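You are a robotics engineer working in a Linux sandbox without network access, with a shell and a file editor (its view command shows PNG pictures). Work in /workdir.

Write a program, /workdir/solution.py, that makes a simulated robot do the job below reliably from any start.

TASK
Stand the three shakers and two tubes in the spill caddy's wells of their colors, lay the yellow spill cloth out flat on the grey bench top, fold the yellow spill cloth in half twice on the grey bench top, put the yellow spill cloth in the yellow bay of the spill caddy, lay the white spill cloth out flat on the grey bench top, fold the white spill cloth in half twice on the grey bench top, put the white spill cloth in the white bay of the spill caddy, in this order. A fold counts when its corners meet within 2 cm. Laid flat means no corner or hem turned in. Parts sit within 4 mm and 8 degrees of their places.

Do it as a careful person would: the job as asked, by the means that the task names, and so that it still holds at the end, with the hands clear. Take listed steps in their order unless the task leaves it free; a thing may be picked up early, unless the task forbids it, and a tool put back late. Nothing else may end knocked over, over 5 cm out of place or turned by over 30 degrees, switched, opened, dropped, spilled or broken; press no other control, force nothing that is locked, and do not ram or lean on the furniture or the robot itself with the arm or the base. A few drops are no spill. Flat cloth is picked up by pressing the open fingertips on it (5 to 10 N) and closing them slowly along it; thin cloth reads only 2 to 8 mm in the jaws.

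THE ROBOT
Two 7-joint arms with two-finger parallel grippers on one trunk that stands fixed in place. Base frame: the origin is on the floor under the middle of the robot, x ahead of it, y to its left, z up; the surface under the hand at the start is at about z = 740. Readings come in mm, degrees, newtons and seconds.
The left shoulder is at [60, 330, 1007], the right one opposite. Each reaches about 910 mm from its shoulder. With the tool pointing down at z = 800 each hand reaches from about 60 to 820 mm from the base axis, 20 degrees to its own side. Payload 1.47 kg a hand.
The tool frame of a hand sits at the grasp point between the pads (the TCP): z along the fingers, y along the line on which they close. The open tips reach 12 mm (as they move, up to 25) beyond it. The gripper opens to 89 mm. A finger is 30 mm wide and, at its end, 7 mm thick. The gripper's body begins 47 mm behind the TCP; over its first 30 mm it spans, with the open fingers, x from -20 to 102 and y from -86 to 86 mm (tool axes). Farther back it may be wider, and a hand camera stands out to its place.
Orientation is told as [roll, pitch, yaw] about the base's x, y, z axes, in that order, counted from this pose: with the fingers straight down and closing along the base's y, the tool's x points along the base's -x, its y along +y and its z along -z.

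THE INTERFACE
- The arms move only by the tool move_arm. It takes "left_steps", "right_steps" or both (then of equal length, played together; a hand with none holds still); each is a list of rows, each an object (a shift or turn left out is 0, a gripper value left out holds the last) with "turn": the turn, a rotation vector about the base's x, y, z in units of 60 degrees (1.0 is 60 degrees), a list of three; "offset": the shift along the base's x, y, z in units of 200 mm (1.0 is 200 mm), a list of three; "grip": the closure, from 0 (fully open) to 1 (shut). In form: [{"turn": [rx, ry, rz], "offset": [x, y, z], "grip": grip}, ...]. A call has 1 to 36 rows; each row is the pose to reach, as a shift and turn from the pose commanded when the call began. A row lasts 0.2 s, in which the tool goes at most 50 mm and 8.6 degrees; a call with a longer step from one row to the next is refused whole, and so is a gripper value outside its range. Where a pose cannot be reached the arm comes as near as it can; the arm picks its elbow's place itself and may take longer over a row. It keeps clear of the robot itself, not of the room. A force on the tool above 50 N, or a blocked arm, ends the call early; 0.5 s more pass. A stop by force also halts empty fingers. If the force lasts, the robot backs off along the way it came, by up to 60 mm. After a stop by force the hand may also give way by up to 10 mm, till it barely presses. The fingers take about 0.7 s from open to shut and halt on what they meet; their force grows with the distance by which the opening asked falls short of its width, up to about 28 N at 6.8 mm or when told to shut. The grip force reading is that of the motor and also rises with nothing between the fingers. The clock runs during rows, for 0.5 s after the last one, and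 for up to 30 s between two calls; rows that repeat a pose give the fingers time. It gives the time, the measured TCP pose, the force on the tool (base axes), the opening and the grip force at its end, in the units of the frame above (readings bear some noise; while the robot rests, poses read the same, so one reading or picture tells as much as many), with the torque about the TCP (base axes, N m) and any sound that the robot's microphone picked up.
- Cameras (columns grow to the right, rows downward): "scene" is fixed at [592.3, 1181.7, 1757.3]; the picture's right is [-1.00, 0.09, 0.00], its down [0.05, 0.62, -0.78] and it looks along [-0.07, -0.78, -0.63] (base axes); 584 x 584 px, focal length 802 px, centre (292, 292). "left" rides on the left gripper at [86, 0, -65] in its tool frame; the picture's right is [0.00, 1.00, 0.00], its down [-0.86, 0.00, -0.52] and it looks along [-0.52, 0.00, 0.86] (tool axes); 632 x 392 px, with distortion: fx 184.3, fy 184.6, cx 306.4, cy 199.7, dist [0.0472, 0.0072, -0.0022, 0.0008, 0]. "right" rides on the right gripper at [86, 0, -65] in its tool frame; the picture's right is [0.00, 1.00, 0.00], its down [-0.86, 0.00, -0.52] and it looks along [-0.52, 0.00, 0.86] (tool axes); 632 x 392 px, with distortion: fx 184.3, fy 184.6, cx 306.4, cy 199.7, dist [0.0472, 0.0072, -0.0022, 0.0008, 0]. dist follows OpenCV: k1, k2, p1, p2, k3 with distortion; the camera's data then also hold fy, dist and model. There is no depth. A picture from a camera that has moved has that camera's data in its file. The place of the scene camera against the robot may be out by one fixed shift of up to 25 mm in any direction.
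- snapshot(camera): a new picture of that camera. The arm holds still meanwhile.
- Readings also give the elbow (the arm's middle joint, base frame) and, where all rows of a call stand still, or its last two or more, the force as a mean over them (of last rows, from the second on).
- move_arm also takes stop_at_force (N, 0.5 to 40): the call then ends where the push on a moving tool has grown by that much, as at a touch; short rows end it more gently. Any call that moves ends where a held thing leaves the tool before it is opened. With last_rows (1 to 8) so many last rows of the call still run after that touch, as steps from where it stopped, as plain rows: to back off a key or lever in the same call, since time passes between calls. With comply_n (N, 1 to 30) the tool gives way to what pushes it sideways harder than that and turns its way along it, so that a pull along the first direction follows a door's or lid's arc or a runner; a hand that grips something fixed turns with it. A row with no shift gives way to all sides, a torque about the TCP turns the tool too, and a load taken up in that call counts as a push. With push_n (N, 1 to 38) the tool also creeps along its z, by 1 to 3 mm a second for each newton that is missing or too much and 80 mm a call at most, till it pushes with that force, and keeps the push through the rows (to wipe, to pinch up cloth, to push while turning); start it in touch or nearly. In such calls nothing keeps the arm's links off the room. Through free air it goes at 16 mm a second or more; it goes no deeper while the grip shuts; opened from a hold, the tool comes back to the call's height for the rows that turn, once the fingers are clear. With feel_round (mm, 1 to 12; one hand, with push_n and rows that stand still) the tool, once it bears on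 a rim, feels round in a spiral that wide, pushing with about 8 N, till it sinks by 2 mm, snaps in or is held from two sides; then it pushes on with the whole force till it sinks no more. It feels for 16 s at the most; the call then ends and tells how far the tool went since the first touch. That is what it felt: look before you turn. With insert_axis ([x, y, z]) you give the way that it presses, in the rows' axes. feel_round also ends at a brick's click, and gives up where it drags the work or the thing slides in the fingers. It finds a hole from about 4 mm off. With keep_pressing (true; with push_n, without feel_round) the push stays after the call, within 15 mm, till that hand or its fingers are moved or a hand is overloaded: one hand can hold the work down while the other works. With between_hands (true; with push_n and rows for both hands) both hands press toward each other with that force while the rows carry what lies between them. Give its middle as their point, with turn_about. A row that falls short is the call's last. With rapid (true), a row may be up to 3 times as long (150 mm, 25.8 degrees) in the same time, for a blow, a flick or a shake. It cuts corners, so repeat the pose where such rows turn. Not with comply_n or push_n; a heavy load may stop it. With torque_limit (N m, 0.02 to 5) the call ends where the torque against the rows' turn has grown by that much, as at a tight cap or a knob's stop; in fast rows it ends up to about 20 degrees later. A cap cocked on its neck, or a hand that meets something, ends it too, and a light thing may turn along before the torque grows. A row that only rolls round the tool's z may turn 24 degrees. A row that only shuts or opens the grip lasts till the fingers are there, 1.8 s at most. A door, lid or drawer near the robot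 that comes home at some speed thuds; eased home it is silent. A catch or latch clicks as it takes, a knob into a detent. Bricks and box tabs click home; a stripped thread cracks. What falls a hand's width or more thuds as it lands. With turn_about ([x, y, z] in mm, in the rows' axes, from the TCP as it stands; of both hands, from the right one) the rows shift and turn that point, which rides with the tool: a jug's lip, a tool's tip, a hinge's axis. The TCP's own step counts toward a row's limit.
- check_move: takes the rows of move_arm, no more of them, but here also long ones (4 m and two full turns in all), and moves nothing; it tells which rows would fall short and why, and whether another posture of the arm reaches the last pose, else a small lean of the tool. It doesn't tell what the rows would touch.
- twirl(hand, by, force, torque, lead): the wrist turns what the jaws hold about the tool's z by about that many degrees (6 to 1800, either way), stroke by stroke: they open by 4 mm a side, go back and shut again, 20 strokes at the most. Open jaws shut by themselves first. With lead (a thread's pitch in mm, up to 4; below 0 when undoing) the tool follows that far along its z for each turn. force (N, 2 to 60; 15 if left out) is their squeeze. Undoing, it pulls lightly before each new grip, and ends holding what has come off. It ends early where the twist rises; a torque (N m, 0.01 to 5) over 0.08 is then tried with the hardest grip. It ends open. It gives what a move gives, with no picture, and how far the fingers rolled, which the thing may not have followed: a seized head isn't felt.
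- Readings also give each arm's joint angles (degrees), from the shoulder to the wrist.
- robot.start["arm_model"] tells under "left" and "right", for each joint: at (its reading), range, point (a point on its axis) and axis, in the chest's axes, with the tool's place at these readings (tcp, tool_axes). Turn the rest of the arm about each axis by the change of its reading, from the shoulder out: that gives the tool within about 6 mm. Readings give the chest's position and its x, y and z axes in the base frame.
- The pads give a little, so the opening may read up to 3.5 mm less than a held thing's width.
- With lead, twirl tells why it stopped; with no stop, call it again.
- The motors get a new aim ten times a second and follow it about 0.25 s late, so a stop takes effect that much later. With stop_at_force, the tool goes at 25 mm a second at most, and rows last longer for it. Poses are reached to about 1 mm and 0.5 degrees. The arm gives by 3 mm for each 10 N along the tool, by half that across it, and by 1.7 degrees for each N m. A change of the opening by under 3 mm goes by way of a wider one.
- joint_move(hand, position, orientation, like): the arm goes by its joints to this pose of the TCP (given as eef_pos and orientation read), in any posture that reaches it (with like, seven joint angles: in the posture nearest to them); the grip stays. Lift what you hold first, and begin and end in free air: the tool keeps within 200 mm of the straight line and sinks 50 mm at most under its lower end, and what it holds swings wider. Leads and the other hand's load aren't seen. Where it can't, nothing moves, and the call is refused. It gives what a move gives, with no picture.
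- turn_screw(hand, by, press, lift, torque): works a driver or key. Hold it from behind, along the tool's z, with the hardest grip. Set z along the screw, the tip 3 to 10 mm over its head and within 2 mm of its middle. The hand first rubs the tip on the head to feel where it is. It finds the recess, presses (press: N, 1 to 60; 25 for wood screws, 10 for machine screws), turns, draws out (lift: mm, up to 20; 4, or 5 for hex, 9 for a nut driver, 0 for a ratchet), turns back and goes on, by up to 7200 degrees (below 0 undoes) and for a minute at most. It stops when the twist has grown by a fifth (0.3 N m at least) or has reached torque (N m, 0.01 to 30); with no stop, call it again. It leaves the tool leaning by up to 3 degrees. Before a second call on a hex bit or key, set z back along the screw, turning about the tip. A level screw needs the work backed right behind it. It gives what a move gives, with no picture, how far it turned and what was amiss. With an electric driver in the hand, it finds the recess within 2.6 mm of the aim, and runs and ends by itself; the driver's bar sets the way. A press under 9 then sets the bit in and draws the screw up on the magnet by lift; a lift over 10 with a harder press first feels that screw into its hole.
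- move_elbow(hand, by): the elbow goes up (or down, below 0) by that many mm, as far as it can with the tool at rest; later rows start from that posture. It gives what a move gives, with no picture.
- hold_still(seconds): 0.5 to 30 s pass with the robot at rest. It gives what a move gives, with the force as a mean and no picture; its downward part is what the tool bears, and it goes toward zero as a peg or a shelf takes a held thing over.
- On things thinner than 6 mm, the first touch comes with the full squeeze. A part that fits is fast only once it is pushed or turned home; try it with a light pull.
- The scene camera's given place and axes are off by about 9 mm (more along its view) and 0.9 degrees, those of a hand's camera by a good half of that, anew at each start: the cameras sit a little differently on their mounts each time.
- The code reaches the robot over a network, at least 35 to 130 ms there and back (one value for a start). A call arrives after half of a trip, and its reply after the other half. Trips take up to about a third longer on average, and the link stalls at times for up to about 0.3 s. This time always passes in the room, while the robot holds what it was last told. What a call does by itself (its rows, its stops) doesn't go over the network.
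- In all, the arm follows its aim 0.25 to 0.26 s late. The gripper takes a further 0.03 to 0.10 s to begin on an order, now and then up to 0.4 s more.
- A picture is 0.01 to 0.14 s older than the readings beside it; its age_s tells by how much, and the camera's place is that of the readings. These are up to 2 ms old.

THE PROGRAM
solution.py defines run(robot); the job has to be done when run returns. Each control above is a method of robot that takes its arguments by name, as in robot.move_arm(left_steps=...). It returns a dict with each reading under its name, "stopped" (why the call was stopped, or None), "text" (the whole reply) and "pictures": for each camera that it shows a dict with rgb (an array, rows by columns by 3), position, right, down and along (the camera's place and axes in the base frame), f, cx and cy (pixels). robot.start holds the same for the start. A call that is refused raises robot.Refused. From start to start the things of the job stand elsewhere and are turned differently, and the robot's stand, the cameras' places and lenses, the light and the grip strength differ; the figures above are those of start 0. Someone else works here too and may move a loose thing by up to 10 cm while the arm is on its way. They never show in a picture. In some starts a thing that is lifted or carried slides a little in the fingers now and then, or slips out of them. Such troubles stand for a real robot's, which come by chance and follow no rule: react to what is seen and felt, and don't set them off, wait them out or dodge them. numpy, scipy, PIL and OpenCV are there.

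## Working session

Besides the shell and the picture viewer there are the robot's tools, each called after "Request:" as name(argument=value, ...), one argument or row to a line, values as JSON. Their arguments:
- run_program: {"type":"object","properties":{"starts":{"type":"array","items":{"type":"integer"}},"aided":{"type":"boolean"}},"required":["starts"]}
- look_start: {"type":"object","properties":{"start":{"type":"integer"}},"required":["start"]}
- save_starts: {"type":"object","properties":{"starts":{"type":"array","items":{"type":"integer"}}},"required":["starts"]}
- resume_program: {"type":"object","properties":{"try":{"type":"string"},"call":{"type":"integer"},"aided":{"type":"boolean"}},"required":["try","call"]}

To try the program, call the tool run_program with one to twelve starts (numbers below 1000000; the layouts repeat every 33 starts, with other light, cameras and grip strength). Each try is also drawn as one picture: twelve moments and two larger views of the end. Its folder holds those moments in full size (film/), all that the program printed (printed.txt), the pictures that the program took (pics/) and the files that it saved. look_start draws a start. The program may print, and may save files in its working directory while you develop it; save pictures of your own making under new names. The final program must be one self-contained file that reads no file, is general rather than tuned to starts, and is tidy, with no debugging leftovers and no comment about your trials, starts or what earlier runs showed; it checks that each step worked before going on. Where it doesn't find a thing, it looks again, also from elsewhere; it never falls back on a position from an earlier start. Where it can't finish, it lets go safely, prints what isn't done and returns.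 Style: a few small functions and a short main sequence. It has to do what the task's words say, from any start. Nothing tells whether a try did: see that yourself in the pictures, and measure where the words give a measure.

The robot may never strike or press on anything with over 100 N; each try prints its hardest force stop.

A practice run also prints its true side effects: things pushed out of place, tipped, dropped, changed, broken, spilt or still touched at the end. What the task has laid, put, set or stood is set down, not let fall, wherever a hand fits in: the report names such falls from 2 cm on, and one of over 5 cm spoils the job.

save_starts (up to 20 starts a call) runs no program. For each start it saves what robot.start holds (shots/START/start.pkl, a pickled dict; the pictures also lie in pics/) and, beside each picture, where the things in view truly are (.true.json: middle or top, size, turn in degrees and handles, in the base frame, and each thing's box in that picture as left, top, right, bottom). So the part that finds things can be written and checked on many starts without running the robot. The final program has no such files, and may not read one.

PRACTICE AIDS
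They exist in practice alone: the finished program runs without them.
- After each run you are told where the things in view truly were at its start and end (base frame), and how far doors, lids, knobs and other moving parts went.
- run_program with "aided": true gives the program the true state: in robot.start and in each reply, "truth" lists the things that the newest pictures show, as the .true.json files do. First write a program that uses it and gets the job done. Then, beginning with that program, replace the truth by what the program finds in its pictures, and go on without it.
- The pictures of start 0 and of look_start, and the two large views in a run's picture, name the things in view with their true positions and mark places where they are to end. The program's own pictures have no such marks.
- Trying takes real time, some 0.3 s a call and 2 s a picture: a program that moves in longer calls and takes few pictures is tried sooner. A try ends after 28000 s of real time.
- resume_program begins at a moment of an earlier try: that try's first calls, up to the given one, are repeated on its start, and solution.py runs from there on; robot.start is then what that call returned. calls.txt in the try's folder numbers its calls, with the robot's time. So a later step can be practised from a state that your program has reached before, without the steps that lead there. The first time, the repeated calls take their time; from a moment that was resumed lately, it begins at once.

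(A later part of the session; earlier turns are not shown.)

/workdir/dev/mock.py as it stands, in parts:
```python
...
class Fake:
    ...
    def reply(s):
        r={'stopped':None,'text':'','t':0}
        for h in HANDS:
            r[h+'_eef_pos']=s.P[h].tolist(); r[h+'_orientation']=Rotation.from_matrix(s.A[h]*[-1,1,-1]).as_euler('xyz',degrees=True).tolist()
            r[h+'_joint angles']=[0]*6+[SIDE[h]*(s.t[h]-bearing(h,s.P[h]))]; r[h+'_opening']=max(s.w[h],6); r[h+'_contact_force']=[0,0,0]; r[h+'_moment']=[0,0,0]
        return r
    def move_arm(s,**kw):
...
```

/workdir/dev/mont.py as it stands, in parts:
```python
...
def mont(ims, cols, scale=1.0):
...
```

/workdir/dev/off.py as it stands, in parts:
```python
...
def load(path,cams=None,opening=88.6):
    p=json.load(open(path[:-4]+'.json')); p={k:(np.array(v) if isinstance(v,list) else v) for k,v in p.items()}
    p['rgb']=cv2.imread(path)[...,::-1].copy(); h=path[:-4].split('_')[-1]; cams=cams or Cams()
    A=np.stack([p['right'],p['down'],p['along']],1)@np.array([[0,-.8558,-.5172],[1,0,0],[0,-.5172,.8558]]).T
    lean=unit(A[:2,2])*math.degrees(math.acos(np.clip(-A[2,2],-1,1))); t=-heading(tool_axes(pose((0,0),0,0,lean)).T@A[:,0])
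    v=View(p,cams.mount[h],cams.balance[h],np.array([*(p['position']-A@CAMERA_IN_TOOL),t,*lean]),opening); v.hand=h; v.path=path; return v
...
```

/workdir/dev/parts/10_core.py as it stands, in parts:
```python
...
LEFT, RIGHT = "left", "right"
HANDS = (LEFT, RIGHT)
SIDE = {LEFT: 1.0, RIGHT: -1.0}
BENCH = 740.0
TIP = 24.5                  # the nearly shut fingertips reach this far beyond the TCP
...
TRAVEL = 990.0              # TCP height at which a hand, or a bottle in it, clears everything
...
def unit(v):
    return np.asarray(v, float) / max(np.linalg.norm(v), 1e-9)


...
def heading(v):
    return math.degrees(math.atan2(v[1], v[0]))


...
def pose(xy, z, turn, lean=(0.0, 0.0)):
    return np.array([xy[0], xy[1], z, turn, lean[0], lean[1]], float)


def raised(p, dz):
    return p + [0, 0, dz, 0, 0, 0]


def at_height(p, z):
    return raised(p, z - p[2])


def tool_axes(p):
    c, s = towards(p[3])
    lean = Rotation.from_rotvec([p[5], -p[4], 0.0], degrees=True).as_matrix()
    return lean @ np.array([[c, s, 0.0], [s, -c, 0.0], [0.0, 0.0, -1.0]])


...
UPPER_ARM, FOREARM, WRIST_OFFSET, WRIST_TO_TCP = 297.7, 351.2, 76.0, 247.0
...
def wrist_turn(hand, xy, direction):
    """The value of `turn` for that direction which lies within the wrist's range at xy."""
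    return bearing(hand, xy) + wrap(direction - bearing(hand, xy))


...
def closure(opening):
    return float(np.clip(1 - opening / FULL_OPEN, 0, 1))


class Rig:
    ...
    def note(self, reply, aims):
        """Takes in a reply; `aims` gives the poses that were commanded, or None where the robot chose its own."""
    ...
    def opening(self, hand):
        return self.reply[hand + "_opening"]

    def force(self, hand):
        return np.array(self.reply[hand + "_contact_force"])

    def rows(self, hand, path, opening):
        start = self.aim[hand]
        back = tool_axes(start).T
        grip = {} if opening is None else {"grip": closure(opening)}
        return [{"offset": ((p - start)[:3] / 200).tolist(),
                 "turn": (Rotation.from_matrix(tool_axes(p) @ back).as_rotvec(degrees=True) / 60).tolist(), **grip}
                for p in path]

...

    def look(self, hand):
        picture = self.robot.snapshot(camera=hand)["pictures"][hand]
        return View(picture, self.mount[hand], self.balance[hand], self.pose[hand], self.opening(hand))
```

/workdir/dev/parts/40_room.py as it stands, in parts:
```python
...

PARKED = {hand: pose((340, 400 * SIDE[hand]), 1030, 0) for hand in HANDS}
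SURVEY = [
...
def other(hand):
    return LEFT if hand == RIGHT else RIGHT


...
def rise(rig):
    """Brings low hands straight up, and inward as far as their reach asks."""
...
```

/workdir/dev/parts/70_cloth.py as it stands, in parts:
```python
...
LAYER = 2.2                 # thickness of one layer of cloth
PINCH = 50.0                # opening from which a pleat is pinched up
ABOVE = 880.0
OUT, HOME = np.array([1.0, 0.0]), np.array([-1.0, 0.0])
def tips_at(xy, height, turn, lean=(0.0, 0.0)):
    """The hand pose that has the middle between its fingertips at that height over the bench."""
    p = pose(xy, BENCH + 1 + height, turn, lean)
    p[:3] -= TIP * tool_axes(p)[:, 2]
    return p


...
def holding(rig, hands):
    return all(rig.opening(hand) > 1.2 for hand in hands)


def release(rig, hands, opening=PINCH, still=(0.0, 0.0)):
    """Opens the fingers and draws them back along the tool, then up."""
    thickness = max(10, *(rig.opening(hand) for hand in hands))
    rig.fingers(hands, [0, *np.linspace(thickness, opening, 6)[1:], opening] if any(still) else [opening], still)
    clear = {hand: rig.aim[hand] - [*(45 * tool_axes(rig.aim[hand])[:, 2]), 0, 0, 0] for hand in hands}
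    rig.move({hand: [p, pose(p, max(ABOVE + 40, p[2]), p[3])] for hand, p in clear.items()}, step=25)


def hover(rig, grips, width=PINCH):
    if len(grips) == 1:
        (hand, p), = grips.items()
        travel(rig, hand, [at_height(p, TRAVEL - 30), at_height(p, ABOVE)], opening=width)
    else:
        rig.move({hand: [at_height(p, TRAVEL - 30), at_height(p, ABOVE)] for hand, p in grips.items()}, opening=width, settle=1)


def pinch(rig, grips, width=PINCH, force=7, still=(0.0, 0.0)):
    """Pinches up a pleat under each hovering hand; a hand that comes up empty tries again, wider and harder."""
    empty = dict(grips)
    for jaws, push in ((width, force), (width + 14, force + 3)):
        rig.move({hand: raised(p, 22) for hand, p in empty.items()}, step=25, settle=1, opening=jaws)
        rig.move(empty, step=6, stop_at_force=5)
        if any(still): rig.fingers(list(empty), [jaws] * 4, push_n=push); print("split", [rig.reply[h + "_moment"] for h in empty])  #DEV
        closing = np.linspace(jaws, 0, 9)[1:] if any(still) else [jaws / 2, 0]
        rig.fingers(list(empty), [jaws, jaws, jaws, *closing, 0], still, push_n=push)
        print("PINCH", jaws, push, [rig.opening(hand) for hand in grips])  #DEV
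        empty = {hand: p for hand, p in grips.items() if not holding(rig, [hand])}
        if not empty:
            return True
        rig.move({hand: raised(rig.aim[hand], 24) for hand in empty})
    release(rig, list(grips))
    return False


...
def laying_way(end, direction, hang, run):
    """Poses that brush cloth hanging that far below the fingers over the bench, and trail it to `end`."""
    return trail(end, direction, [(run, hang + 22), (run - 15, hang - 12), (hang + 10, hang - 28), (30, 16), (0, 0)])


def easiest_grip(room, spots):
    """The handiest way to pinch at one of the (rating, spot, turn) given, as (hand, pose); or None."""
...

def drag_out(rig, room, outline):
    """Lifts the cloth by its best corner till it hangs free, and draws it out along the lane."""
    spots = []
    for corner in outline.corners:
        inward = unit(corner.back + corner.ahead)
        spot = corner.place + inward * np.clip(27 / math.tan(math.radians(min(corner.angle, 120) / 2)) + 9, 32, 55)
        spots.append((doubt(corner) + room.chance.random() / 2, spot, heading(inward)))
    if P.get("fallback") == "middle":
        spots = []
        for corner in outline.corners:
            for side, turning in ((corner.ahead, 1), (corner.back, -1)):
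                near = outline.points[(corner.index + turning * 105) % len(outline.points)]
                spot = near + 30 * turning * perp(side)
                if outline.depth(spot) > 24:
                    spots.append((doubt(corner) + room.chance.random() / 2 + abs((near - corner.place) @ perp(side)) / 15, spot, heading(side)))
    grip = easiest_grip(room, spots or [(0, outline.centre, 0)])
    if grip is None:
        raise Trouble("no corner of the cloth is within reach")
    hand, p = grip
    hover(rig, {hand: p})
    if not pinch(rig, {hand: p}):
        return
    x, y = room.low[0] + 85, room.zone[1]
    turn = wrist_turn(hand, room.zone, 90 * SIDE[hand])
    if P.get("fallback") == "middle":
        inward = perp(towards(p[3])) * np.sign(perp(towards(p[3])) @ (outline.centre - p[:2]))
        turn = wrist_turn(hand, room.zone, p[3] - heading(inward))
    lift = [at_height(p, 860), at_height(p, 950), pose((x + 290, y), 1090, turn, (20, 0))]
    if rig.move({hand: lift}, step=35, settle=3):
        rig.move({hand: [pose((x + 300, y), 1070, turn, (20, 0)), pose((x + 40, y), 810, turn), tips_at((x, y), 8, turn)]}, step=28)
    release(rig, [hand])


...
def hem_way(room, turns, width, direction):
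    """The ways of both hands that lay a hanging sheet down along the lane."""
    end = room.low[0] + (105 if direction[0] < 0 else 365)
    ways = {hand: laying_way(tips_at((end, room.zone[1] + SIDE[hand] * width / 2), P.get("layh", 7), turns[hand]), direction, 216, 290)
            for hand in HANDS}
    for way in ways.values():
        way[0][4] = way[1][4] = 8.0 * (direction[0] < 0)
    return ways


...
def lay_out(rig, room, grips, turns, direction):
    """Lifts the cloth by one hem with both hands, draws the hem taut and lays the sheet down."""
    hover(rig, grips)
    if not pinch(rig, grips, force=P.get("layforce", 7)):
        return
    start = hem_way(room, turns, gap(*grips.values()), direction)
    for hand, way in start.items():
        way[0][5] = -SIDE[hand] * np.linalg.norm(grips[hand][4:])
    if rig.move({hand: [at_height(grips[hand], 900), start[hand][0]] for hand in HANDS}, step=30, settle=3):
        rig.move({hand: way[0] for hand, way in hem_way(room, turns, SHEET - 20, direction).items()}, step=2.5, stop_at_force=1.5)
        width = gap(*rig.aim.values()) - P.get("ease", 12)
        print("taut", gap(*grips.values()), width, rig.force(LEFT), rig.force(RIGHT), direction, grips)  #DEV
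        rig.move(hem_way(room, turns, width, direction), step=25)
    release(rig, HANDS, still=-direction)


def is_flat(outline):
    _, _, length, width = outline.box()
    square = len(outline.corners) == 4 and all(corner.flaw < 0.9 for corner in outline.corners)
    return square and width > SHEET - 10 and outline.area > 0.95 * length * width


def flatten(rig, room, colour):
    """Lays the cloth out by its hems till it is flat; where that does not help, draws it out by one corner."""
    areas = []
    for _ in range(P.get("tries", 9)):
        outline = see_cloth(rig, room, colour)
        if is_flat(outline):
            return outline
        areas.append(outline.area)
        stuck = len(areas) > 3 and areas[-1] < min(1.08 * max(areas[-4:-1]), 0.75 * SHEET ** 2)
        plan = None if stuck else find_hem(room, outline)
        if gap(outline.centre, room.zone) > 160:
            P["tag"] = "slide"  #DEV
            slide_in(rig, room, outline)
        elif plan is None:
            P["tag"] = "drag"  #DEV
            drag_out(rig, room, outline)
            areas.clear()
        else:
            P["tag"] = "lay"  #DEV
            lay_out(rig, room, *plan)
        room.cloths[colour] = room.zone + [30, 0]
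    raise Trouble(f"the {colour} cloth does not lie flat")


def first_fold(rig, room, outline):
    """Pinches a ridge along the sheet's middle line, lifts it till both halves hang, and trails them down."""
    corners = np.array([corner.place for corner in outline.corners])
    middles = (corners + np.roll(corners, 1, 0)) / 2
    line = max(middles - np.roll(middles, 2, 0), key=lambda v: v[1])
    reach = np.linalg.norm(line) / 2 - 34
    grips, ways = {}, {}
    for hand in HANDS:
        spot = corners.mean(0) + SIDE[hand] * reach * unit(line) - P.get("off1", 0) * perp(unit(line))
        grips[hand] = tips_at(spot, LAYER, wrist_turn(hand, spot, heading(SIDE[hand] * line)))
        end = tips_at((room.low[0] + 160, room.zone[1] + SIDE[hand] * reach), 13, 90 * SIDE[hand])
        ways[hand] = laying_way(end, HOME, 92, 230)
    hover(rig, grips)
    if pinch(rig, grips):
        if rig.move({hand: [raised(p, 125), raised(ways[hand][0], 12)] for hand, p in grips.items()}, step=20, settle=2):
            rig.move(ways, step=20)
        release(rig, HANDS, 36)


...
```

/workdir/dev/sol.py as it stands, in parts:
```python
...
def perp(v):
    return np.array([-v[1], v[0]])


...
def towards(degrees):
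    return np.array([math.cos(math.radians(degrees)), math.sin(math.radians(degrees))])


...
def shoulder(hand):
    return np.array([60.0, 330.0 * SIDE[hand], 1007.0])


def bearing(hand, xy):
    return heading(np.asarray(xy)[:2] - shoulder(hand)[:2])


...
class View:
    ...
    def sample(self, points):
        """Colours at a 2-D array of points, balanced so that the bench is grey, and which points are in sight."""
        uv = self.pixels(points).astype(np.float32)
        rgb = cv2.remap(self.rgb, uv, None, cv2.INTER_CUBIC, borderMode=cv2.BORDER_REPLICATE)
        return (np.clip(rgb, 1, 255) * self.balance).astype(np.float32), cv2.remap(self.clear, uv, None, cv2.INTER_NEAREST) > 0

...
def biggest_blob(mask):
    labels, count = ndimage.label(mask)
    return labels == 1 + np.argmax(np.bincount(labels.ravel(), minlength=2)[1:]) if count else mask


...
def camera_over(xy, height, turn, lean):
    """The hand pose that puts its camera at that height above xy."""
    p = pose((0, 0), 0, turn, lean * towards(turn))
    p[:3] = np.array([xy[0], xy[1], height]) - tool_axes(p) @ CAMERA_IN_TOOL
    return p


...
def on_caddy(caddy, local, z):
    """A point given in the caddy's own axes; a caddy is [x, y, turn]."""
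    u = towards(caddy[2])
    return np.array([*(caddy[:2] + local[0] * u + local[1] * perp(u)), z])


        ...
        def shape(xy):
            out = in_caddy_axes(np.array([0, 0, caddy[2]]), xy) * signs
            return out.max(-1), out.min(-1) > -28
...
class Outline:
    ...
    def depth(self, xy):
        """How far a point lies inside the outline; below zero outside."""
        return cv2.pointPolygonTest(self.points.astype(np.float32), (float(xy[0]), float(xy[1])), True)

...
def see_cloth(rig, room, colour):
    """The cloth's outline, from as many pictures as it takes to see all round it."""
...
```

View /workdir/dev/view/a.png

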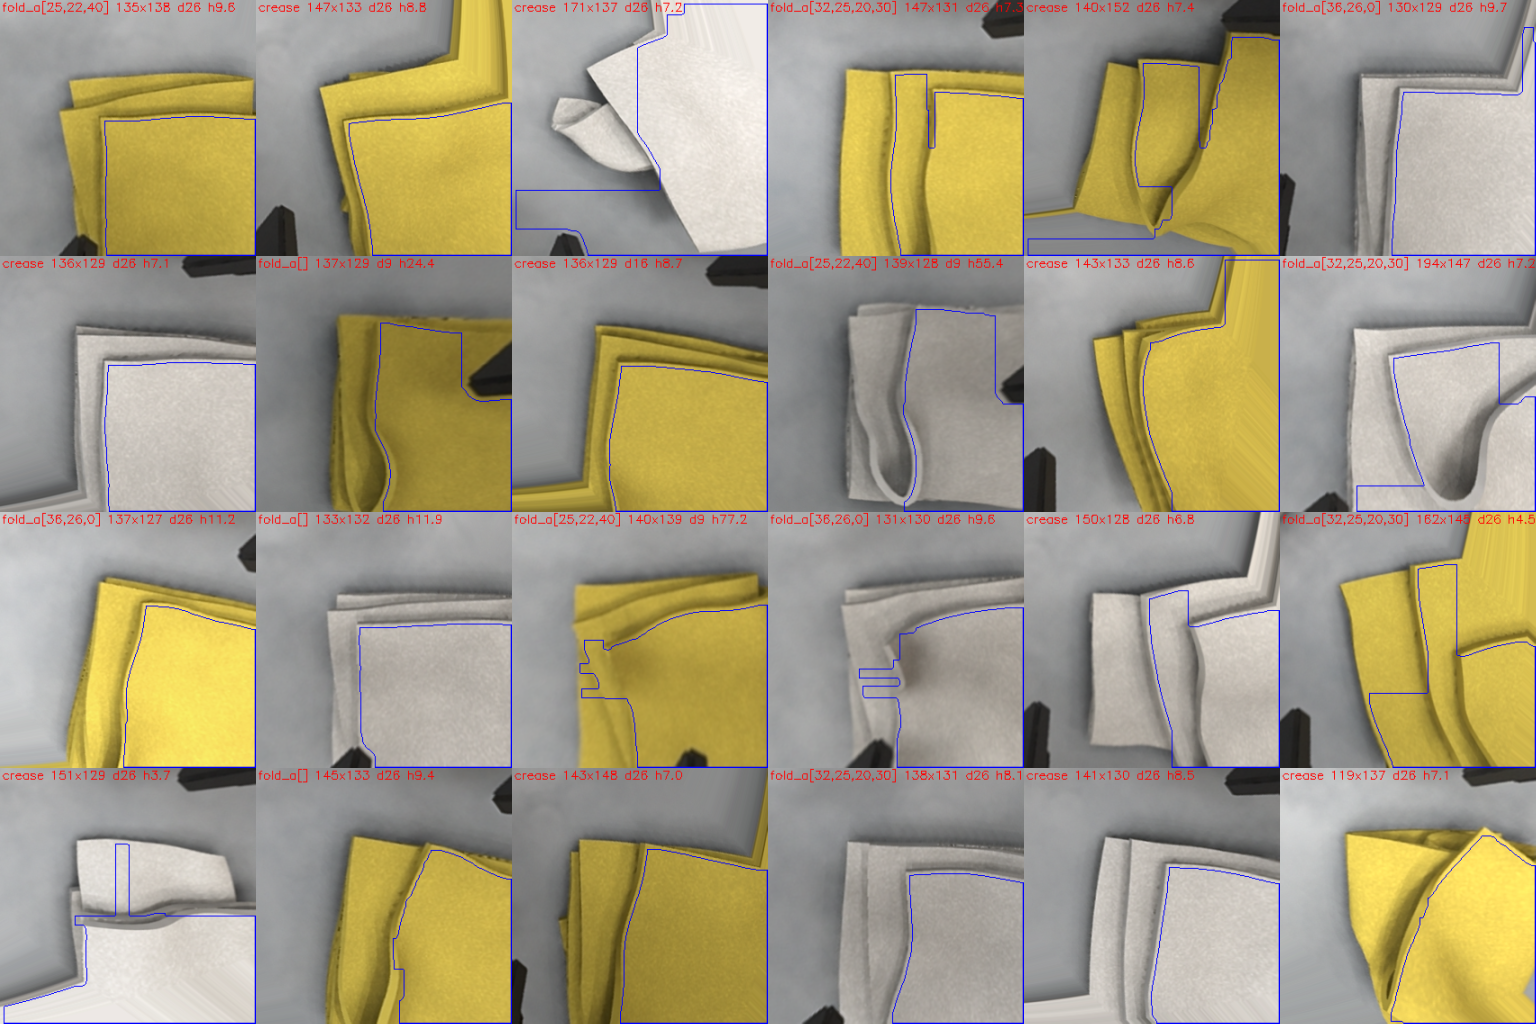

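```bash
cd /workdir; python3 - <<'E'
import pickle,glob,re,sys,numpy as np
sys.path.insert(0,'dev'); from sol import *
f=sorted(glob.glob('shots/*/start.pkl'))[0]; s=pickle.load(open(f,'rb'))
for h in HANDS: print(h,[(j['range']) for j in s['arm_model'][h]['joints']] if 'joints' in s['arm_model'][h] else s['arm_model'][h])
rows=[]
for lf in glob.glob('runs/015_start*/log.txt'):
    for l in open(lf):
        for m in re.finditer(r'([LR])\d+ (\[[^]]*\]) (\[[^]]*\]) F\[[^]]*\] w\S+ g\S+ J(\[[^]]*\]) E(\[[^]]*\])',l):
            h=LEFT if m[1]=='L' else RIGHT; p,o,J,E=(np.array(eval(m[k]),float) for k in (2,3,4,5))
            A=Rotation.from_euler('xyz',o,degrees=True).as_matrix()*[-1,1,-1]; w=p-247*A[:,2]; b=bearing(h,w)
            rows.append([SIDE[h],b,(E-shoulder(h))[:2]@perp(towards(b)),*J,p[2]])
R=np.array(rows); np.set_printoptions(precision=1,suppress=True,linewidth=200)
for sd in (1,-1):
    r=R[(R[:,0]==sd)&(abs(R[:,2])<25)]; print(sd,len(r),(R[:,0]==sd).sum())
    print(' J1+side*b',np.percentile(r[:,3]+sd*r[:,1],[1,10,50,90,99]))
    for k in range(1,7): print(' J',k+1,np.percentile(r[:,3+k],[1,10,50,90,99]))
    print(' J1+J3+side b',np.percentile(r[:,3]+r[:,5]+sd*r[:,1],[1,10,50,90,99]))
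E
```

```text
left {'at': [36.2, -25.46, -15.99, 124.1, -6.9, 80.57, -157.17], 'range': [[-175.0, 175.0], [-116.0, 118.0], [-175.0, 175.0], [-3.0, 181.0], [-175.0, 175.0], [-95.0, 178.0], [-175.0, 175.0]], 'point': [[60.0, 330.0, 0.0], [60.0, 330.0, 0.0], [-41.7, 404.4, 264.5], [3.7, 389.2, 286.2], [330.3, 261.7, 306.0], [330.3, 261.7, 306.0], [400.3, 232.2, 209.0]], 'axis': [[0.0, 0.0, -1.0], [0.5907, 0.8069, 0.0], [0.3469, -0.254, -0.9028], [0.3672, 0.9226, -0.1184], [-0.9092, 0.3829, 0.1639], [0.3881, 0.9216, 0.0], [0.0, 0.0, 1.0]], 'slides': [False, False, False, False, False, False, False], 'tcp': [400.3, 232.2, 59.2], 'tool_axes': [[-1.0, 0.0001, 0.0], [0.0001, 1.0, 0.0], [0.0, 0.0, -1.0]]}
right {'at': [42.94, -8.13, -13.57, 111.59, -1.97, 76.32, -150.04], 'range': [[-175.0, 175.0], [-116.0, 118.0], [-175.0, 175.0], [-3.0, 181.0], [-175.0, 175.0], [-95.0, 178.0], [-175.0, 175.0]], 'point': [[60.0, -330.0, 0.0], [60.0, -330.0, 0.0], [29.7, -358.2, 290.1], [75.0, -332.8, 297.3], [380.5, -159.8, 291.6], [380.5, -159.8, 291.6], [446.4, -121.8, 194.6]], 'axis': [[0.0, 0.0, 1.0], [-0.6813, 0.7321, 0.0], [-0.1035, -0.0963, 0.99], [-0.4921, 0.8699, 0.0332], [0.8418, 0.4853, -0.2364], [-0.4995, 0.8663, -0.0002], [0.0002, -0.0001, -1.0]], 'slides': [False, False, False, False, False, False, False], 'tcp': [446.4, -121.8, 44.8], 'tool_axes': [[-1.0, -0.0001, -0.0002], [-0.0001, 1.0, -0.0001], [0.0002, -0.0001, -1.0]]}
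1 747 1414
 J1+side*b [-40.5 -17.3   1.2  13.1  30.2]
 J 2 [-43.6 -18.    9.   29.   52.5]
 J 3 [-26. -13.  -1.  17.  37.]
 J 4 [ 65.9  95.  134.  152.4 165.1]
 J 5 [-22.5  -6.    0.    7.   57. ]
 J 6 [15.5 24.  39.  66.  78. ]
 J 7 [-74.  -36.2  59.  125.  141.5]
 J1+J3+side b [-6.2 -1.5 -0.1  1.6  8.7]
-1 1233 3061
 J1+side*b [-147.2  -12.2    0.6   14.8   38.2]
 J 2 [-38. -10.  23.  57.  76.]
 J 3 [-42.7 -17.   -1.   15.  120. ]
 J 4 [ 20.  49. 107. 135. 156.]
 J 5 [-26.  -9.   0.   8.  35.]
 J 6 [11.3 32.  55.  75.  89. ]
 J 7 [-101.7  -73.8    2.   126.   152. ]
 J1+J3+side b [-30.   -3.   -0.1   1.9  11.5]
```

```bash
cd /workdir; python3 - <<'E'
import glob,re,cv2,sys,numpy as np
sys.path.insert(0,'dev'); from mont import mont
out=[]
for lf in sorted(glob.glob('runs/015_start*/log.txt')):
    L=[l for l in open(lf) if l.startswith(('SEE','FLAT'))]
    for l,nx in zip(L,L[1:]+['']):
        m=re.match(r'SEE (\d+) (\w+) (\w+) .*side (\S+) box (\S+) (\S+) (.*)',l)
        if m and float(m[4])>230:
            cs=eval(m[7]); out.append((float(m[4]),lf[14:17],int(m[1]),m[2],m[5],m[6],[(a,round((f-abs(a-88)/16)*4)) for a,f in cs],nx.startswith('FLAT')))
ims=[]
for o in sorted(out):
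    if not o[-1] or o[0]<240:
        print(*o); im=cv2.imread(f'runs/015_start{o[1]}/o_{o[2]:02d}_{o[3]}.png'); cv2.putText(im,o[1]+' '+str(o[-1]),(3,14),0,.5,(0,0,255),1); ims.append(im)
cv2.imwrite('dev/view/a.png',mont(ims,7,.66))
E
```

```text
235.9 121 5 yellow 246.3 244.4 [(95, 1), (95, 0), (70, 4), (93, 2)] False
237.7 112 2 yellow 246.7 241.1 [(96, 1), (88, 0), (96, 0), (95, 1)] True
238.2 120 10 white 247.3 245.2 [(97, 0), (99, 1), (99, 0), (97, 0)] False
238.5 117 3 yellow 246.5 246.2 [(68, 8), (94, 2), (88, 1), (112, 0)] False
238.8 118 12 white 248.1 246.2 [(97, 0), (91, 1), (90, 0), (83, 4)] False
239.1 123 3 yellow 247.4 239.2 [(96, 0), (87, 2), (95, 0), (82, 3)] False
239.2 115 3 yellow 246.9 246.7 [(99, 0), (90, 1), (86, 4), (88, 2)] False
239.5 119 13 white 245.4 244.8 [(95, 1), (81, 1), (133, 0), (97, 0)] False
239.5 123 2 yellow 248.2 239.3 [(94, 2), (83, 4), (98, 0), (93, 2)] False
239.7 119 6 yellow 248.6 243.2 [(92, 0), (97, 1), (101, 0), (89, 1)] True
239.7 123 9 white 246.0 245.3 [(96, 0), (83, 2), (90, 0)] False
240.5 119 4 yellow 247.0 242.9 [(94, 0), (79, 5), (95, 0), (93, 0)] False
241.3 119 3 yellow 248.1 242.7 [(103, 0), (90, 2), (93, 0), (94, 0)] False
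241.3 119 5 yellow 247.6 243.0 [(102, 0), (91, 1), (94, 0), (84, 2)] False
241.5 116 1 yellow 249.5 241.6 [(95, 1), (94, 1), (82, 4), (89, 2)] False
241.5 122 7 yellow 247.3 246.6 [(96, 0), (95, 0), (71, 5), (90, 0)] False
241.8 115 12 white 253.3 246.8 [(93, 0), (88, 0), (95, 0), (86, 0)] False
242.8 119 2 yellow 248.3 242.5 [(91, 2), (85, 2), (103, 0), (90, 2)] False
242.8 121 6 yellow 248.3 243.7 [(92, 3), (91, 0), (91, 2), (88, 0)] False
243.6 116 2 yellow 250.1 244.1 [(99, 0), (95, 0), (87, 2), (84, 3)] False
243.6 123 10 white 249.1 245.3 [(97, 0), (88, 1), (97, 0), (76, 3)] False
243.9 113 9 white 247.8 245.1 [(95, 1), (78, 3), (102, 0), (97, 0)] False
```

View /workdir/dev/view/a.png

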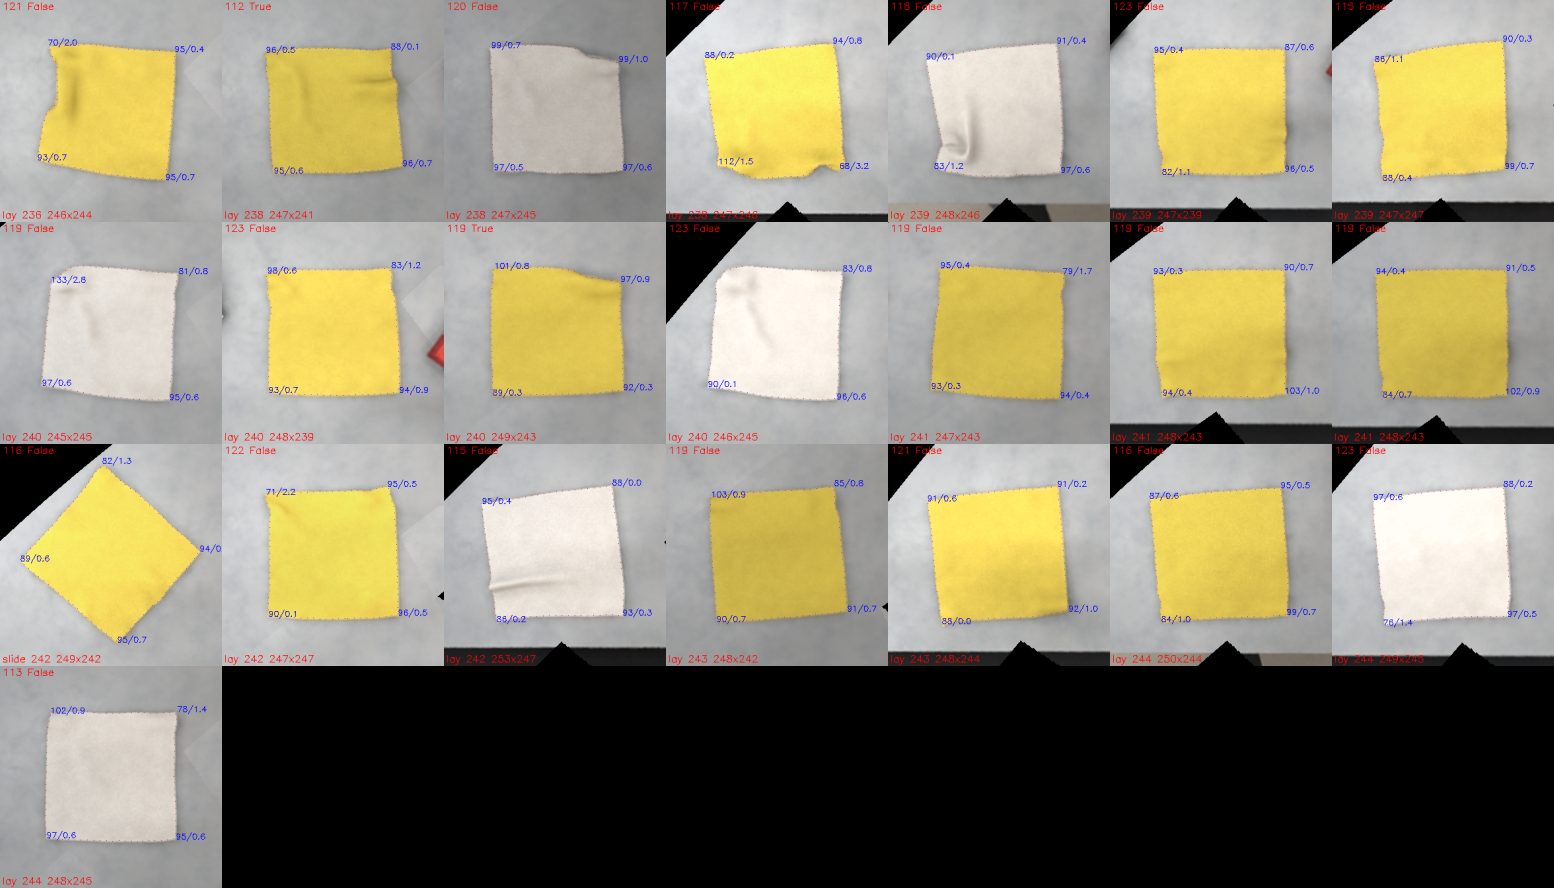

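```bash
cd /workdir; cp -r dev/parts dev/parts_015; python3 - <<'E'
import re
def sub(f,a,b):
    s=open(f).read(); assert a in s,(f,a); open(f,'w').write(s.replace(a,b))
f='dev/parts/10_core.py'
s=open(f).read(); i=s.index('    def rows(self'); j=s.index('    def look(self')
s=s[:i]+'''    def moment(self, hand):
        return np.array(self.reply[hand + "_moment"])

    def play(self, paths, openings, **options):
        """One call of the robot: a row for each pose of the paths ({hand: poses}), with those openings."""
        steps = {}
        for hand, path in paths.items():
            start, back = self.aim[hand], tool_axes(self.aim[hand]).T
            steps[hand + "_steps"] = [
                {"offset": ((p - start)[:3] / 200).tolist(),
                 "turn": (Rotation.from_matrix(tool_axes(p) @ back).as_rotvec(degrees=True) / 60).tolist(),
                 **({} if opening is None else {"grip": closure(opening)})} for p, opening in zip(path, openings)]
        self.note(self.robot.move_arm(**steps, **options),
                  {hand: None if "push_n" in options else path[-1] for hand, path in paths.items()})

    def move(self, ways, step=42.0, opening=None, settle=0, **options):
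        """Moves hands together along straight legs ({hand: pose or poses}); tells whether they arrived."""
        ways = {hand: np.vstack([self.aim[hand], way]) for hand, way in ways.items()}
        legs = np.stack([np.diff(way, axis=0) for way in ways.values()])
        counts = np.maximum(np.linalg.norm(legs[..., :3], axis=2) / step, np.linalg.norm(legs[..., 3:], axis=2) / 7.5)
        marks = np.r_[0, np.cumsum(np.maximum(np.ceil(counts.max(axis=0)), 1))]
        ticks = np.arange(1, marks[-1] + 1 + settle)
        paths = {hand: np.stack([np.interp(ticks, marks, way[:, k]) for k in range(6)], 1) for hand, way in ways.items()}
        done = 0
        while done < len(ticks):
            swing = np.max([abs(path[done:, 3] - self.pose[hand][3]) for hand, path in paths.items()], axis=0)
            end = done + max(1, min(36, int(np.sum(np.maximum.accumulate(swing) < (75 if swing.max() > 95 else 96)))))
            self.play({hand: path[done:end] for hand, path in paths.items()}, itertools.repeat(opening), **options)
            if self.reply["stopped"] or any(np.linalg.norm(self.pose[hand] - path[end - 1]) > 22 for hand, path in paths.items()):
                return False
            for hand in ways:
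                self.right_elbow(hand)
            done = end
        return True

    def right_elbow(self, hand):
        """Brings a raised arm's elbow back over the line from its shoulder to its wrist, away from the walls."""
        p, joints = self.pose[hand], self.reply[hand + "_joint angles"]
        direction = bearing(hand, p[:3] - WRIST_TO_TCP * tool_axes(p)[:, 2])
        aside = (self.reply[hand + "_elbow"] - shoulder(hand))[:2] @ perp(towards(direction))
        try:
            if p[2] > TRAVEL - 45 and abs(joints[2]) > 65 and self.opening(hand) > 45:
                upright = [-SIDE[hand] * direction, 10, 0, joints[3], 0, joints[5], joints[6]]
                self.note(self.robot.joint_move(hand=hand, position=p[:3].tolist(), like=[float(angle) for angle in upright],
                                                orientation=self.reply[hand + "_orientation"]), {hand: self.aim[hand]})
            elif p[2] > BENCH + 130 and abs(aside) > 65:
                self.note(self.robot.move_elbow(hand=hand, by=150), {hand: self.aim[hand]})
        except self.robot.Refused as refusal:
            print("REFUSED", refusal)  #DEV
            pass

    def fingers(self, hands, openings, stance=lambda opening: 0.0, **options):
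        """Takes the jaws through those openings; `stance` tells how the hands' poses change with the opening."""
        ahead = [*openings[1:], openings[-1]]
        self.play({hand: [self.aim[hand] + stance(opening) - stance(self.opening(hand)) for opening in ahead] for hand in hands},
                  openings, **options)

'''+s[j:]
s=s.replace('right_elbow','centre_elbow')
open(f,'w').write(s)
sub('dev/parts/40_room.py','pose((340, 400 * SIDE[hand]), 1030, 0)','pose((400, 370 * SIDE[hand]), 1030, 0)')
f='dev/parts/70_cloth.py'
s=open(f).read(); i=s.index('def release('); j=s.index('def hover(')
s=s[:i]+'''def keeping_still(side, least=10):
    """The stance for which the finger on that side stays where it is while the jaws move."""
    return lambda opening: pose(-np.array(side) * max(opening, least) / 2, 0, 0)


def withdraw(rig, hands):
    """Draws open fingers back along the tool, then up."""
    clear = {hand: rig.aim[hand] - [*(45 * tool_axes(rig.aim[hand])[:, 2]), 0, 0, 0] for hand in hands}
    rig.move({hand: [p, pose(p, max(ABOVE + 40, p[2]), p[3])] for hand, p in clear.items()}, step=25)


def release(rig, hands, opening=PINCH, still=(0.0, 0.0)):
    """Lets go of the cloth, after lowering it if it still hangs from a hand."""
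    aloft = [hand for hand in hands if holding(rig, [hand]) and rig.pose[hand][2] > BENCH + 85]
    if aloft:
        rig.move({hand: at_height(rig.aim[hand], ABOVE - 30) for hand in aloft}, step=25)
        rig.move({hand: at_height(rig.aim[hand], BENCH + 55) for hand in aloft}, step=12, stop_at_force=4)
    thickness = max(10, *(rig.opening(hand) for hand in hands))
    openings = [0, *np.linspace(thickness, opening, 6)[1:], opening] if any(still) else [opening]
    rig.fingers(hands, openings, keeping_still(still, thickness))
    withdraw(rig, hands)


'''+s[j:]
s=s.replace('''        if any(still): rig.fingers(list(empty), [jaws] * 4, push_n=push); print("split", [rig.reply[h + "_moment"] for h in empty])  #DEV\n''','')
s=s.replace('*closing, 0], still, push_n=push)','*closing, 0], keeping_still(still), push_n=push)')
i=s.index('    if P.get("fallback") == "middle":\n        spots = []'); j=s.index('    grip = easiest_grip(room, spots or'); s=s[:i]+s[j:]
i=s.index('    if P.get("fallback") == "middle":'); j=s.index('    lift = [at_height(p, 860)'); s=s[:i]+s[j:]
s=s.replace('def drag_out(rig, room, outline):','def drag_out(rig, room, outline, corners):').replace('    for corner in outline.corners:\n        inward = unit(corner.back','    for corner in corners:\n        inward = unit(corner.back').replace('drag_out(rig, room, outline)\n','drag_out(rig, room, outline, outline.corners)\n')
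s=s.replace('P.get("layh", 7)','7').replace('force=P.get("layforce", 7)','force=6').replace('P.get("ease", 12)','12').replace('P.get("tries", 9)','14')
i=s.index('def is_flat('); j=s.index('def flatten(')
s=s[:i]+'''def is_flat(outline, least_side):
    _, _, length, width = outline.box()
    square = len(outline.corners) == 4 and all(corner.flaw < 1.5 and corner.angle < 106 for corner in outline.corners)
    return square and width > SHEET - 12 and outline.area > max(0.95 * length * width, least_side ** 2)


'''+s[j:]
s=s.replace('if is_flat(outline):','if is_flat(outline, SHEET - 9.5 - 0.6 * sum(area > 0.88 * SHEET ** 2 for area in areas)):')
i=s.index('def first_fold('); open(f,'w').write(s[:i])
E
cat > dev/parts/80_fold.py <<'E'
# ---------------------------------------------------------------- folding

FINGER = 7.0                # thickness of a fingertip
Pack = collections.namedtuple("Pack", "outline end hem corner top size")


def first_fold(rig, room, outline):
    """Pinches a ridge along the sheet's middle line, lifts it till both halves hang, and trails them down."""
    corners = np.array([corner.place for corner in outline.corners])
    middles = (corners + np.roll(corners, 1, 0)) / 2
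    line = max(middles - np.roll(middles, 2, 0), key=lambda v: v[1])
    reach = np.linalg.norm(line) / 2 - 34
    grips, ways = {}, {}
    for hand in HANDS:
        spot = corners.mean(0) + SIDE[hand] * reach * unit(line) - P.get("off1", 4) * perp(unit(line))
        grips[hand] = tips_at(spot, LAYER, wrist_turn(hand, spot, heading(SIDE[hand] * line)))
        end = tips_at((room.low[0] + 160, room.zone[1] + SIDE[hand] * reach), 13, 90 * SIDE[hand])
        ways[hand] = laying_way(end, HOME, 92, 230)
    hover(rig, grips)
    if pinch(rig, grips):
        if rig.move({hand: [raised(p, 125), raised(ways[hand][0], 12)] for hand, p in grips.items()}, step=20, settle=2):
            rig.move(ways, step=20)
        release(rig, HANDS, 36)


def side_towards(outline, direction):
    """The outward direction of that side of the cloth which most nearly faces this way."""
    long = outline.box()[1]
    return max((long, -long, perp(long), -perp(long)), key=lambda side: side @ direction)


def easy_turn(rig, hand, xy, direction):
    """Of the two turns that put the jaws square to that direction, the handier one."""
    turns = (wrist_turn(hand, xy, direction + flip) for flip in (90, -90))
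    return min(turns, key=lambda turn: abs(turn - bearing(hand, xy)) + 0.2 * abs(turn - rig.aim[hand][3]))


def straddle(hold, out, height, drop, turn):
    """The stance with one fingertip on `hold` at that height, and the other one farther `out`, lower by `drop`."""
    def stance(opening):
        span = max(opening, 3.4 * abs(drop), 10) + FINGER
        tilt = math.degrees(math.asin(drop / span))
        return tips_at(hold + out * (span - FINGER) / 2, height - drop * (1 - FINGER / span) / 2, turn, -tilt * out)
    return stance


def press_evenly(rig, hand, hold, out, height, drop, turn, jaws, force):
    """Sets both fingertips down and tilts the hand till they share the push; returns the stance that does so."""
    stance = straddle(hold, out, height, drop, turn)
    rig.move({hand: raised(stance(jaws), 24)}, step=25, settle=2, opening=jaws)
    idle_force, idle_moment = rig.force(hand), rig.moment(hand)
    rig.move({hand: raised(stance(jaws), -3)}, step=6, stop_at_force=5)
    rig.fingers([hand], [jaws] * 4, push_n=force)
    for _ in range(3):
        push = rig.force(hand) - idle_force
        moment = rig.moment(hand) - idle_moment - np.cross(TIP * tool_axes(rig.pose[hand])[:, 2], push)
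        share = np.clip(moment @ np.cross([*out, 0], [0, 0, 1]) / max(push[2], 3) / ((jaws + FINGER) / 2000), -1, 1) if 0 else \
            np.clip((1000 * (rig.moment(hand) - idle_moment) - np.cross(TIP * tool_axes(rig.pose[hand])[:, 2], push)) @ [out[1], -out[0], 0] / max(push[2], 3) / ((jaws + FINGER) / 2), -1, 1)
        print(f"share {share:.2f} drop {drop:.1f} z {rig.pose[hand][2] - stance(jaws)[2]:.1f}", push)  #DEV
        if abs(share) < 0.55:
            break
        drop -= 1.2 * share
        level = straddle(hold, out, height, drop, turn)
        rig.play({hand: [rig.aim[hand] + level(jaws) - stance(jaws)] * 5}, [jaws] * 5, push_n=force)
        stance = level
    return stance


def pinch_rim(rig, hand, rim, out, span, layers, turn):
    """Holds the cloth down `span` inside its rim, and gathers all its layers up from outside with the other finger."""
    jaws, thickness = span + 7, layers * LAYER
    hover(rig, {hand: tips_at(rim + (7 - span) / 2 * out, 0, turn)}, jaws)
    stance = press_evenly(rig, hand, rim - span * out, out, thickness, thickness + P.get("drop", 1.0), turn, jaws, P.get("force", 10))
    rig.fingers([hand], [jaws, *np.linspace(jaws, 0, 11)[1:], 0], stance, push_n=P.get("force", 10))
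    print("RIM", span, layers, rig.opening(hand), rig.reply[hand + "_grip_force"])  #DEV
    return holding(rig, [hand])


def second_fold(rig, outline, span=45, lean=40, height=26, over=0, aside=0):
    """Takes the strip by its right end and turns it over onto the left end."""
    middle, _, length, _ = outline.box()
    out = side_towards(outline, (0, -1))
    middle = middle + aside * perp(out)
    turn = easy_turn(rig, LEFT, middle, heading(out))
    if pinch_rim(rig, LEFT, middle + out * length / 2, out, span, 2, turn):
        P["own"](rig, LEFT, "pinched")  #DEV
        start, end = length / 2 - span + 5, span + 5 - over - length / 2
        arc = ((start - 5, 28, -0.2), (0.55 * start, 58, 0.15), (0, 68, 0.5), (0.6 * end, 55, 0.8), (end, height, 1))
        rig.move({LEFT: [tips_at(middle + out * along, up, turn, out * lean * share) for along, up, share in arc]}, step=14, settle=2)
        P["own"](rig, LEFT, "end")  #DEV
    release(rig, [LEFT], 42, out * math.cos(math.radians(lean)))


def top_corner(view, corner, end, hem):
    """The corner of the uppermost layer: where the shade first falls off, going outward from the pack's middle."""
    steps = np.arange(-64, 16, 0.6)
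    places = corner + steps[:, None, None] * end + steps[None, :, None] * hem
    rgb, top = view.sample(np.dstack([places, np.full(places.shape[:2], BENCH + 10)]))
    for axis, blur in enumerate(((1.2, 3.5), (3.5, 1.2))):
        shade = ndimage.gaussian_filter(np.log(rgb[..., :2].mean(-1)), blur)
        top &= ~np.maximum.accumulate(ndimage.correlate1d(shade, [1, 0, 0, 0, 0, -1, 0], axis) > 0.07, axis)
    cells = places[biggest_blob(ndimage.binary_opening(top, np.ones((11, 11))))]
    P["close"] = (rgb, top)  #DEV
    return cells[np.argmax(cells @ (end + hem))] + 2 * (end + hem) if len(cells) else corner - 64 * (end + hem)


def see_pack(rig, room, colour, end, hem):
    """The twice folded cloth, whose open sides face roughly those ways."""
    outline = see_cloth(rig, room, colour)
    end, hem = side_towards(outline, end), side_towards(outline, hem)
    near = outline.points[np.linalg.norm(outline.points - outline.points[np.argmax(outline.points @ (end + hem))], axis=1) < 30]
    corner = (near @ end).max() * end + (near @ hem).max() * hem
    spot = corner + 25 * (end + hem)
    p = camera_over(spot, BENCH + 170, easy_turn(rig, RIGHT, spot, heading(end + hem)), 17)
    rig.move({RIGHT: [at_height(p, 930), p]}, settle=2)
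    top = top_corner(rig.look(RIGHT), corner, end, hem)
    return Pack(outline, end, hem, corner, top, np.ptp(outline.points @ np.c_[end, hem], axis=0))


def slide_top(rig, pack, by):
    """Pins the lower layers' end with one finger, and slides the uppermost layer toward it with the other."""
    beside = pack.top - 24 * pack.hem
    reach = next((d for d in range(60) if pack.outline.depth(beside + d * pack.end) < 0), 0)
    hold = beside + (reach - 6) * pack.end
    turn, jaws = easy_turn(rig, RIGHT, hold, heading(pack.end)), 52
    rig.move({RIGHT: at_height(tips_at(hold - pack.end * jaws / 2, 0, turn), 830)}, opening=jaws)
    stance = press_evenly(rig, RIGHT, hold, -pack.end, 3 * LAYER, -LAYER, turn, jaws, P.get("slideforce", 6))
    rig.fingers([RIGHT], [*np.linspace(jaws, jaws - by, 5), jaws - by, jaws - by], stance, push_n=P.get("slideforce", 6))
    P["own"](rig, RIGHT, "slid")  #DEV
    rig.move({RIGHT: [raised(rig.aim[RIGHT], 12), at_height(rig.aim[RIGHT], ABOVE + 60)]}, step=25)


def pull_top(rig, hand, spot, way, by, layers):
    """Pinches the uppermost layer alone and draws it that way."""
    p = tips_at(spot, layers * LAYER, easy_turn(rig, hand, spot, heading(way)))
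    rig.move({hand: [at_height(p, max(ABOVE, rig.aim[hand][2])), at_height(p, 830)]}, opening=PINCH)
    if pinch(rig, {hand: p}, force=6, still=-way):
        rig.move({hand: rig.aim[hand] + [*(by * way), 4, 0, 0, 0]}, step=6, settle=1)
        P["own"](rig, hand, "pulled")  #DEV
        release(rig, [hand], still=-way)
    rise(rig)


def bay_middle(room, colour):
    return on_caddy(room.caddy, BAYS[colour], FLOOR)[:2]


E
python3 - <<'E'
f='/workdir/dev/parts/80_fold.py'; s=open(f).read()
i=s.index('        moment = rig.moment(hand) - idle'); j=s.index('        print(f"share')
s=s[:i]+'''        moment = 1000 * (rig.moment(hand) - idle_moment) - np.cross(TIP * tool_axes(rig.pose[hand])[:, 2], push)
        share = np.clip(moment[:2] @ -perp(out) / max(push[2], 3) / (jaws + FINGER) * 2, -1, 1)
'''+s[j:]
open(f,'w').write(s)
E
grep -h -B3 "^split" runs/015_start113/log.txt | head -8 | cut -c1-220
```

```text
   #134 t=288.7 rt=584   L5 [416.7, -90.4, 788.4] [-5.6, -0.1, 178.9] F[0.1, 0.3, -0.5] w38.7 g0.1 J[61, 32, -11, 104, 3, 49, 48] E[166, 162, 1228]
   #135 t=290.2 rt=587  {'stop_at_force': 5} L4 [417.8, -92.9, 768.9] [-5.6, 0.0, 178.9] F[-0.1, 1.3, 4.3] w38.7 g0.8 J[60, 35, -11, 103, 3, 47, 48] E[174, 153, 1220]
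   #136 t=291.5 rt=591  {'push_n': 7} L4 [418.2, -93.3, 768.1] [-5.6, 0.0, 178.9] F[-1.2, 0.1, 6.4] w39.1 g1.3 J[60, 35, -11, 103, 3, 47, 48] E[170, 153, 1215]
split [[0.17, 0.03, 0.01]]
--
   #163 t=339.9 rt=696   R5 [424.4, 202.1, 793.1] [8.4, 0.2, 177.1] F[0.3, -1.0, -0.1] w52.3 g0.0 J[87, 67, -58, 65, 48, 79, 39] E[118, -54, 1094]
   #164 t=341.4 rt=699  {'stop_at_force': 5} R4 [425.3, 203.0, 770.8] [8.5, 0.3, 177.1] F[0.7, -0.5, 1.3] w53.0 g0.4 J[87, 69, -57, 64, 48, 77, 39] E[121, -50, 1086]
   #165 t=342.8 rt=704  {'push_n': 7} R4 [425.2, 203.0, 767.7] [8.5, 0.4, 177.1] F[-0.9, -0.1, 4.4] w53.0 g1.7 J[87, 69, -56, 64, 48, 77, 39] E[121, -49, 1087]
```

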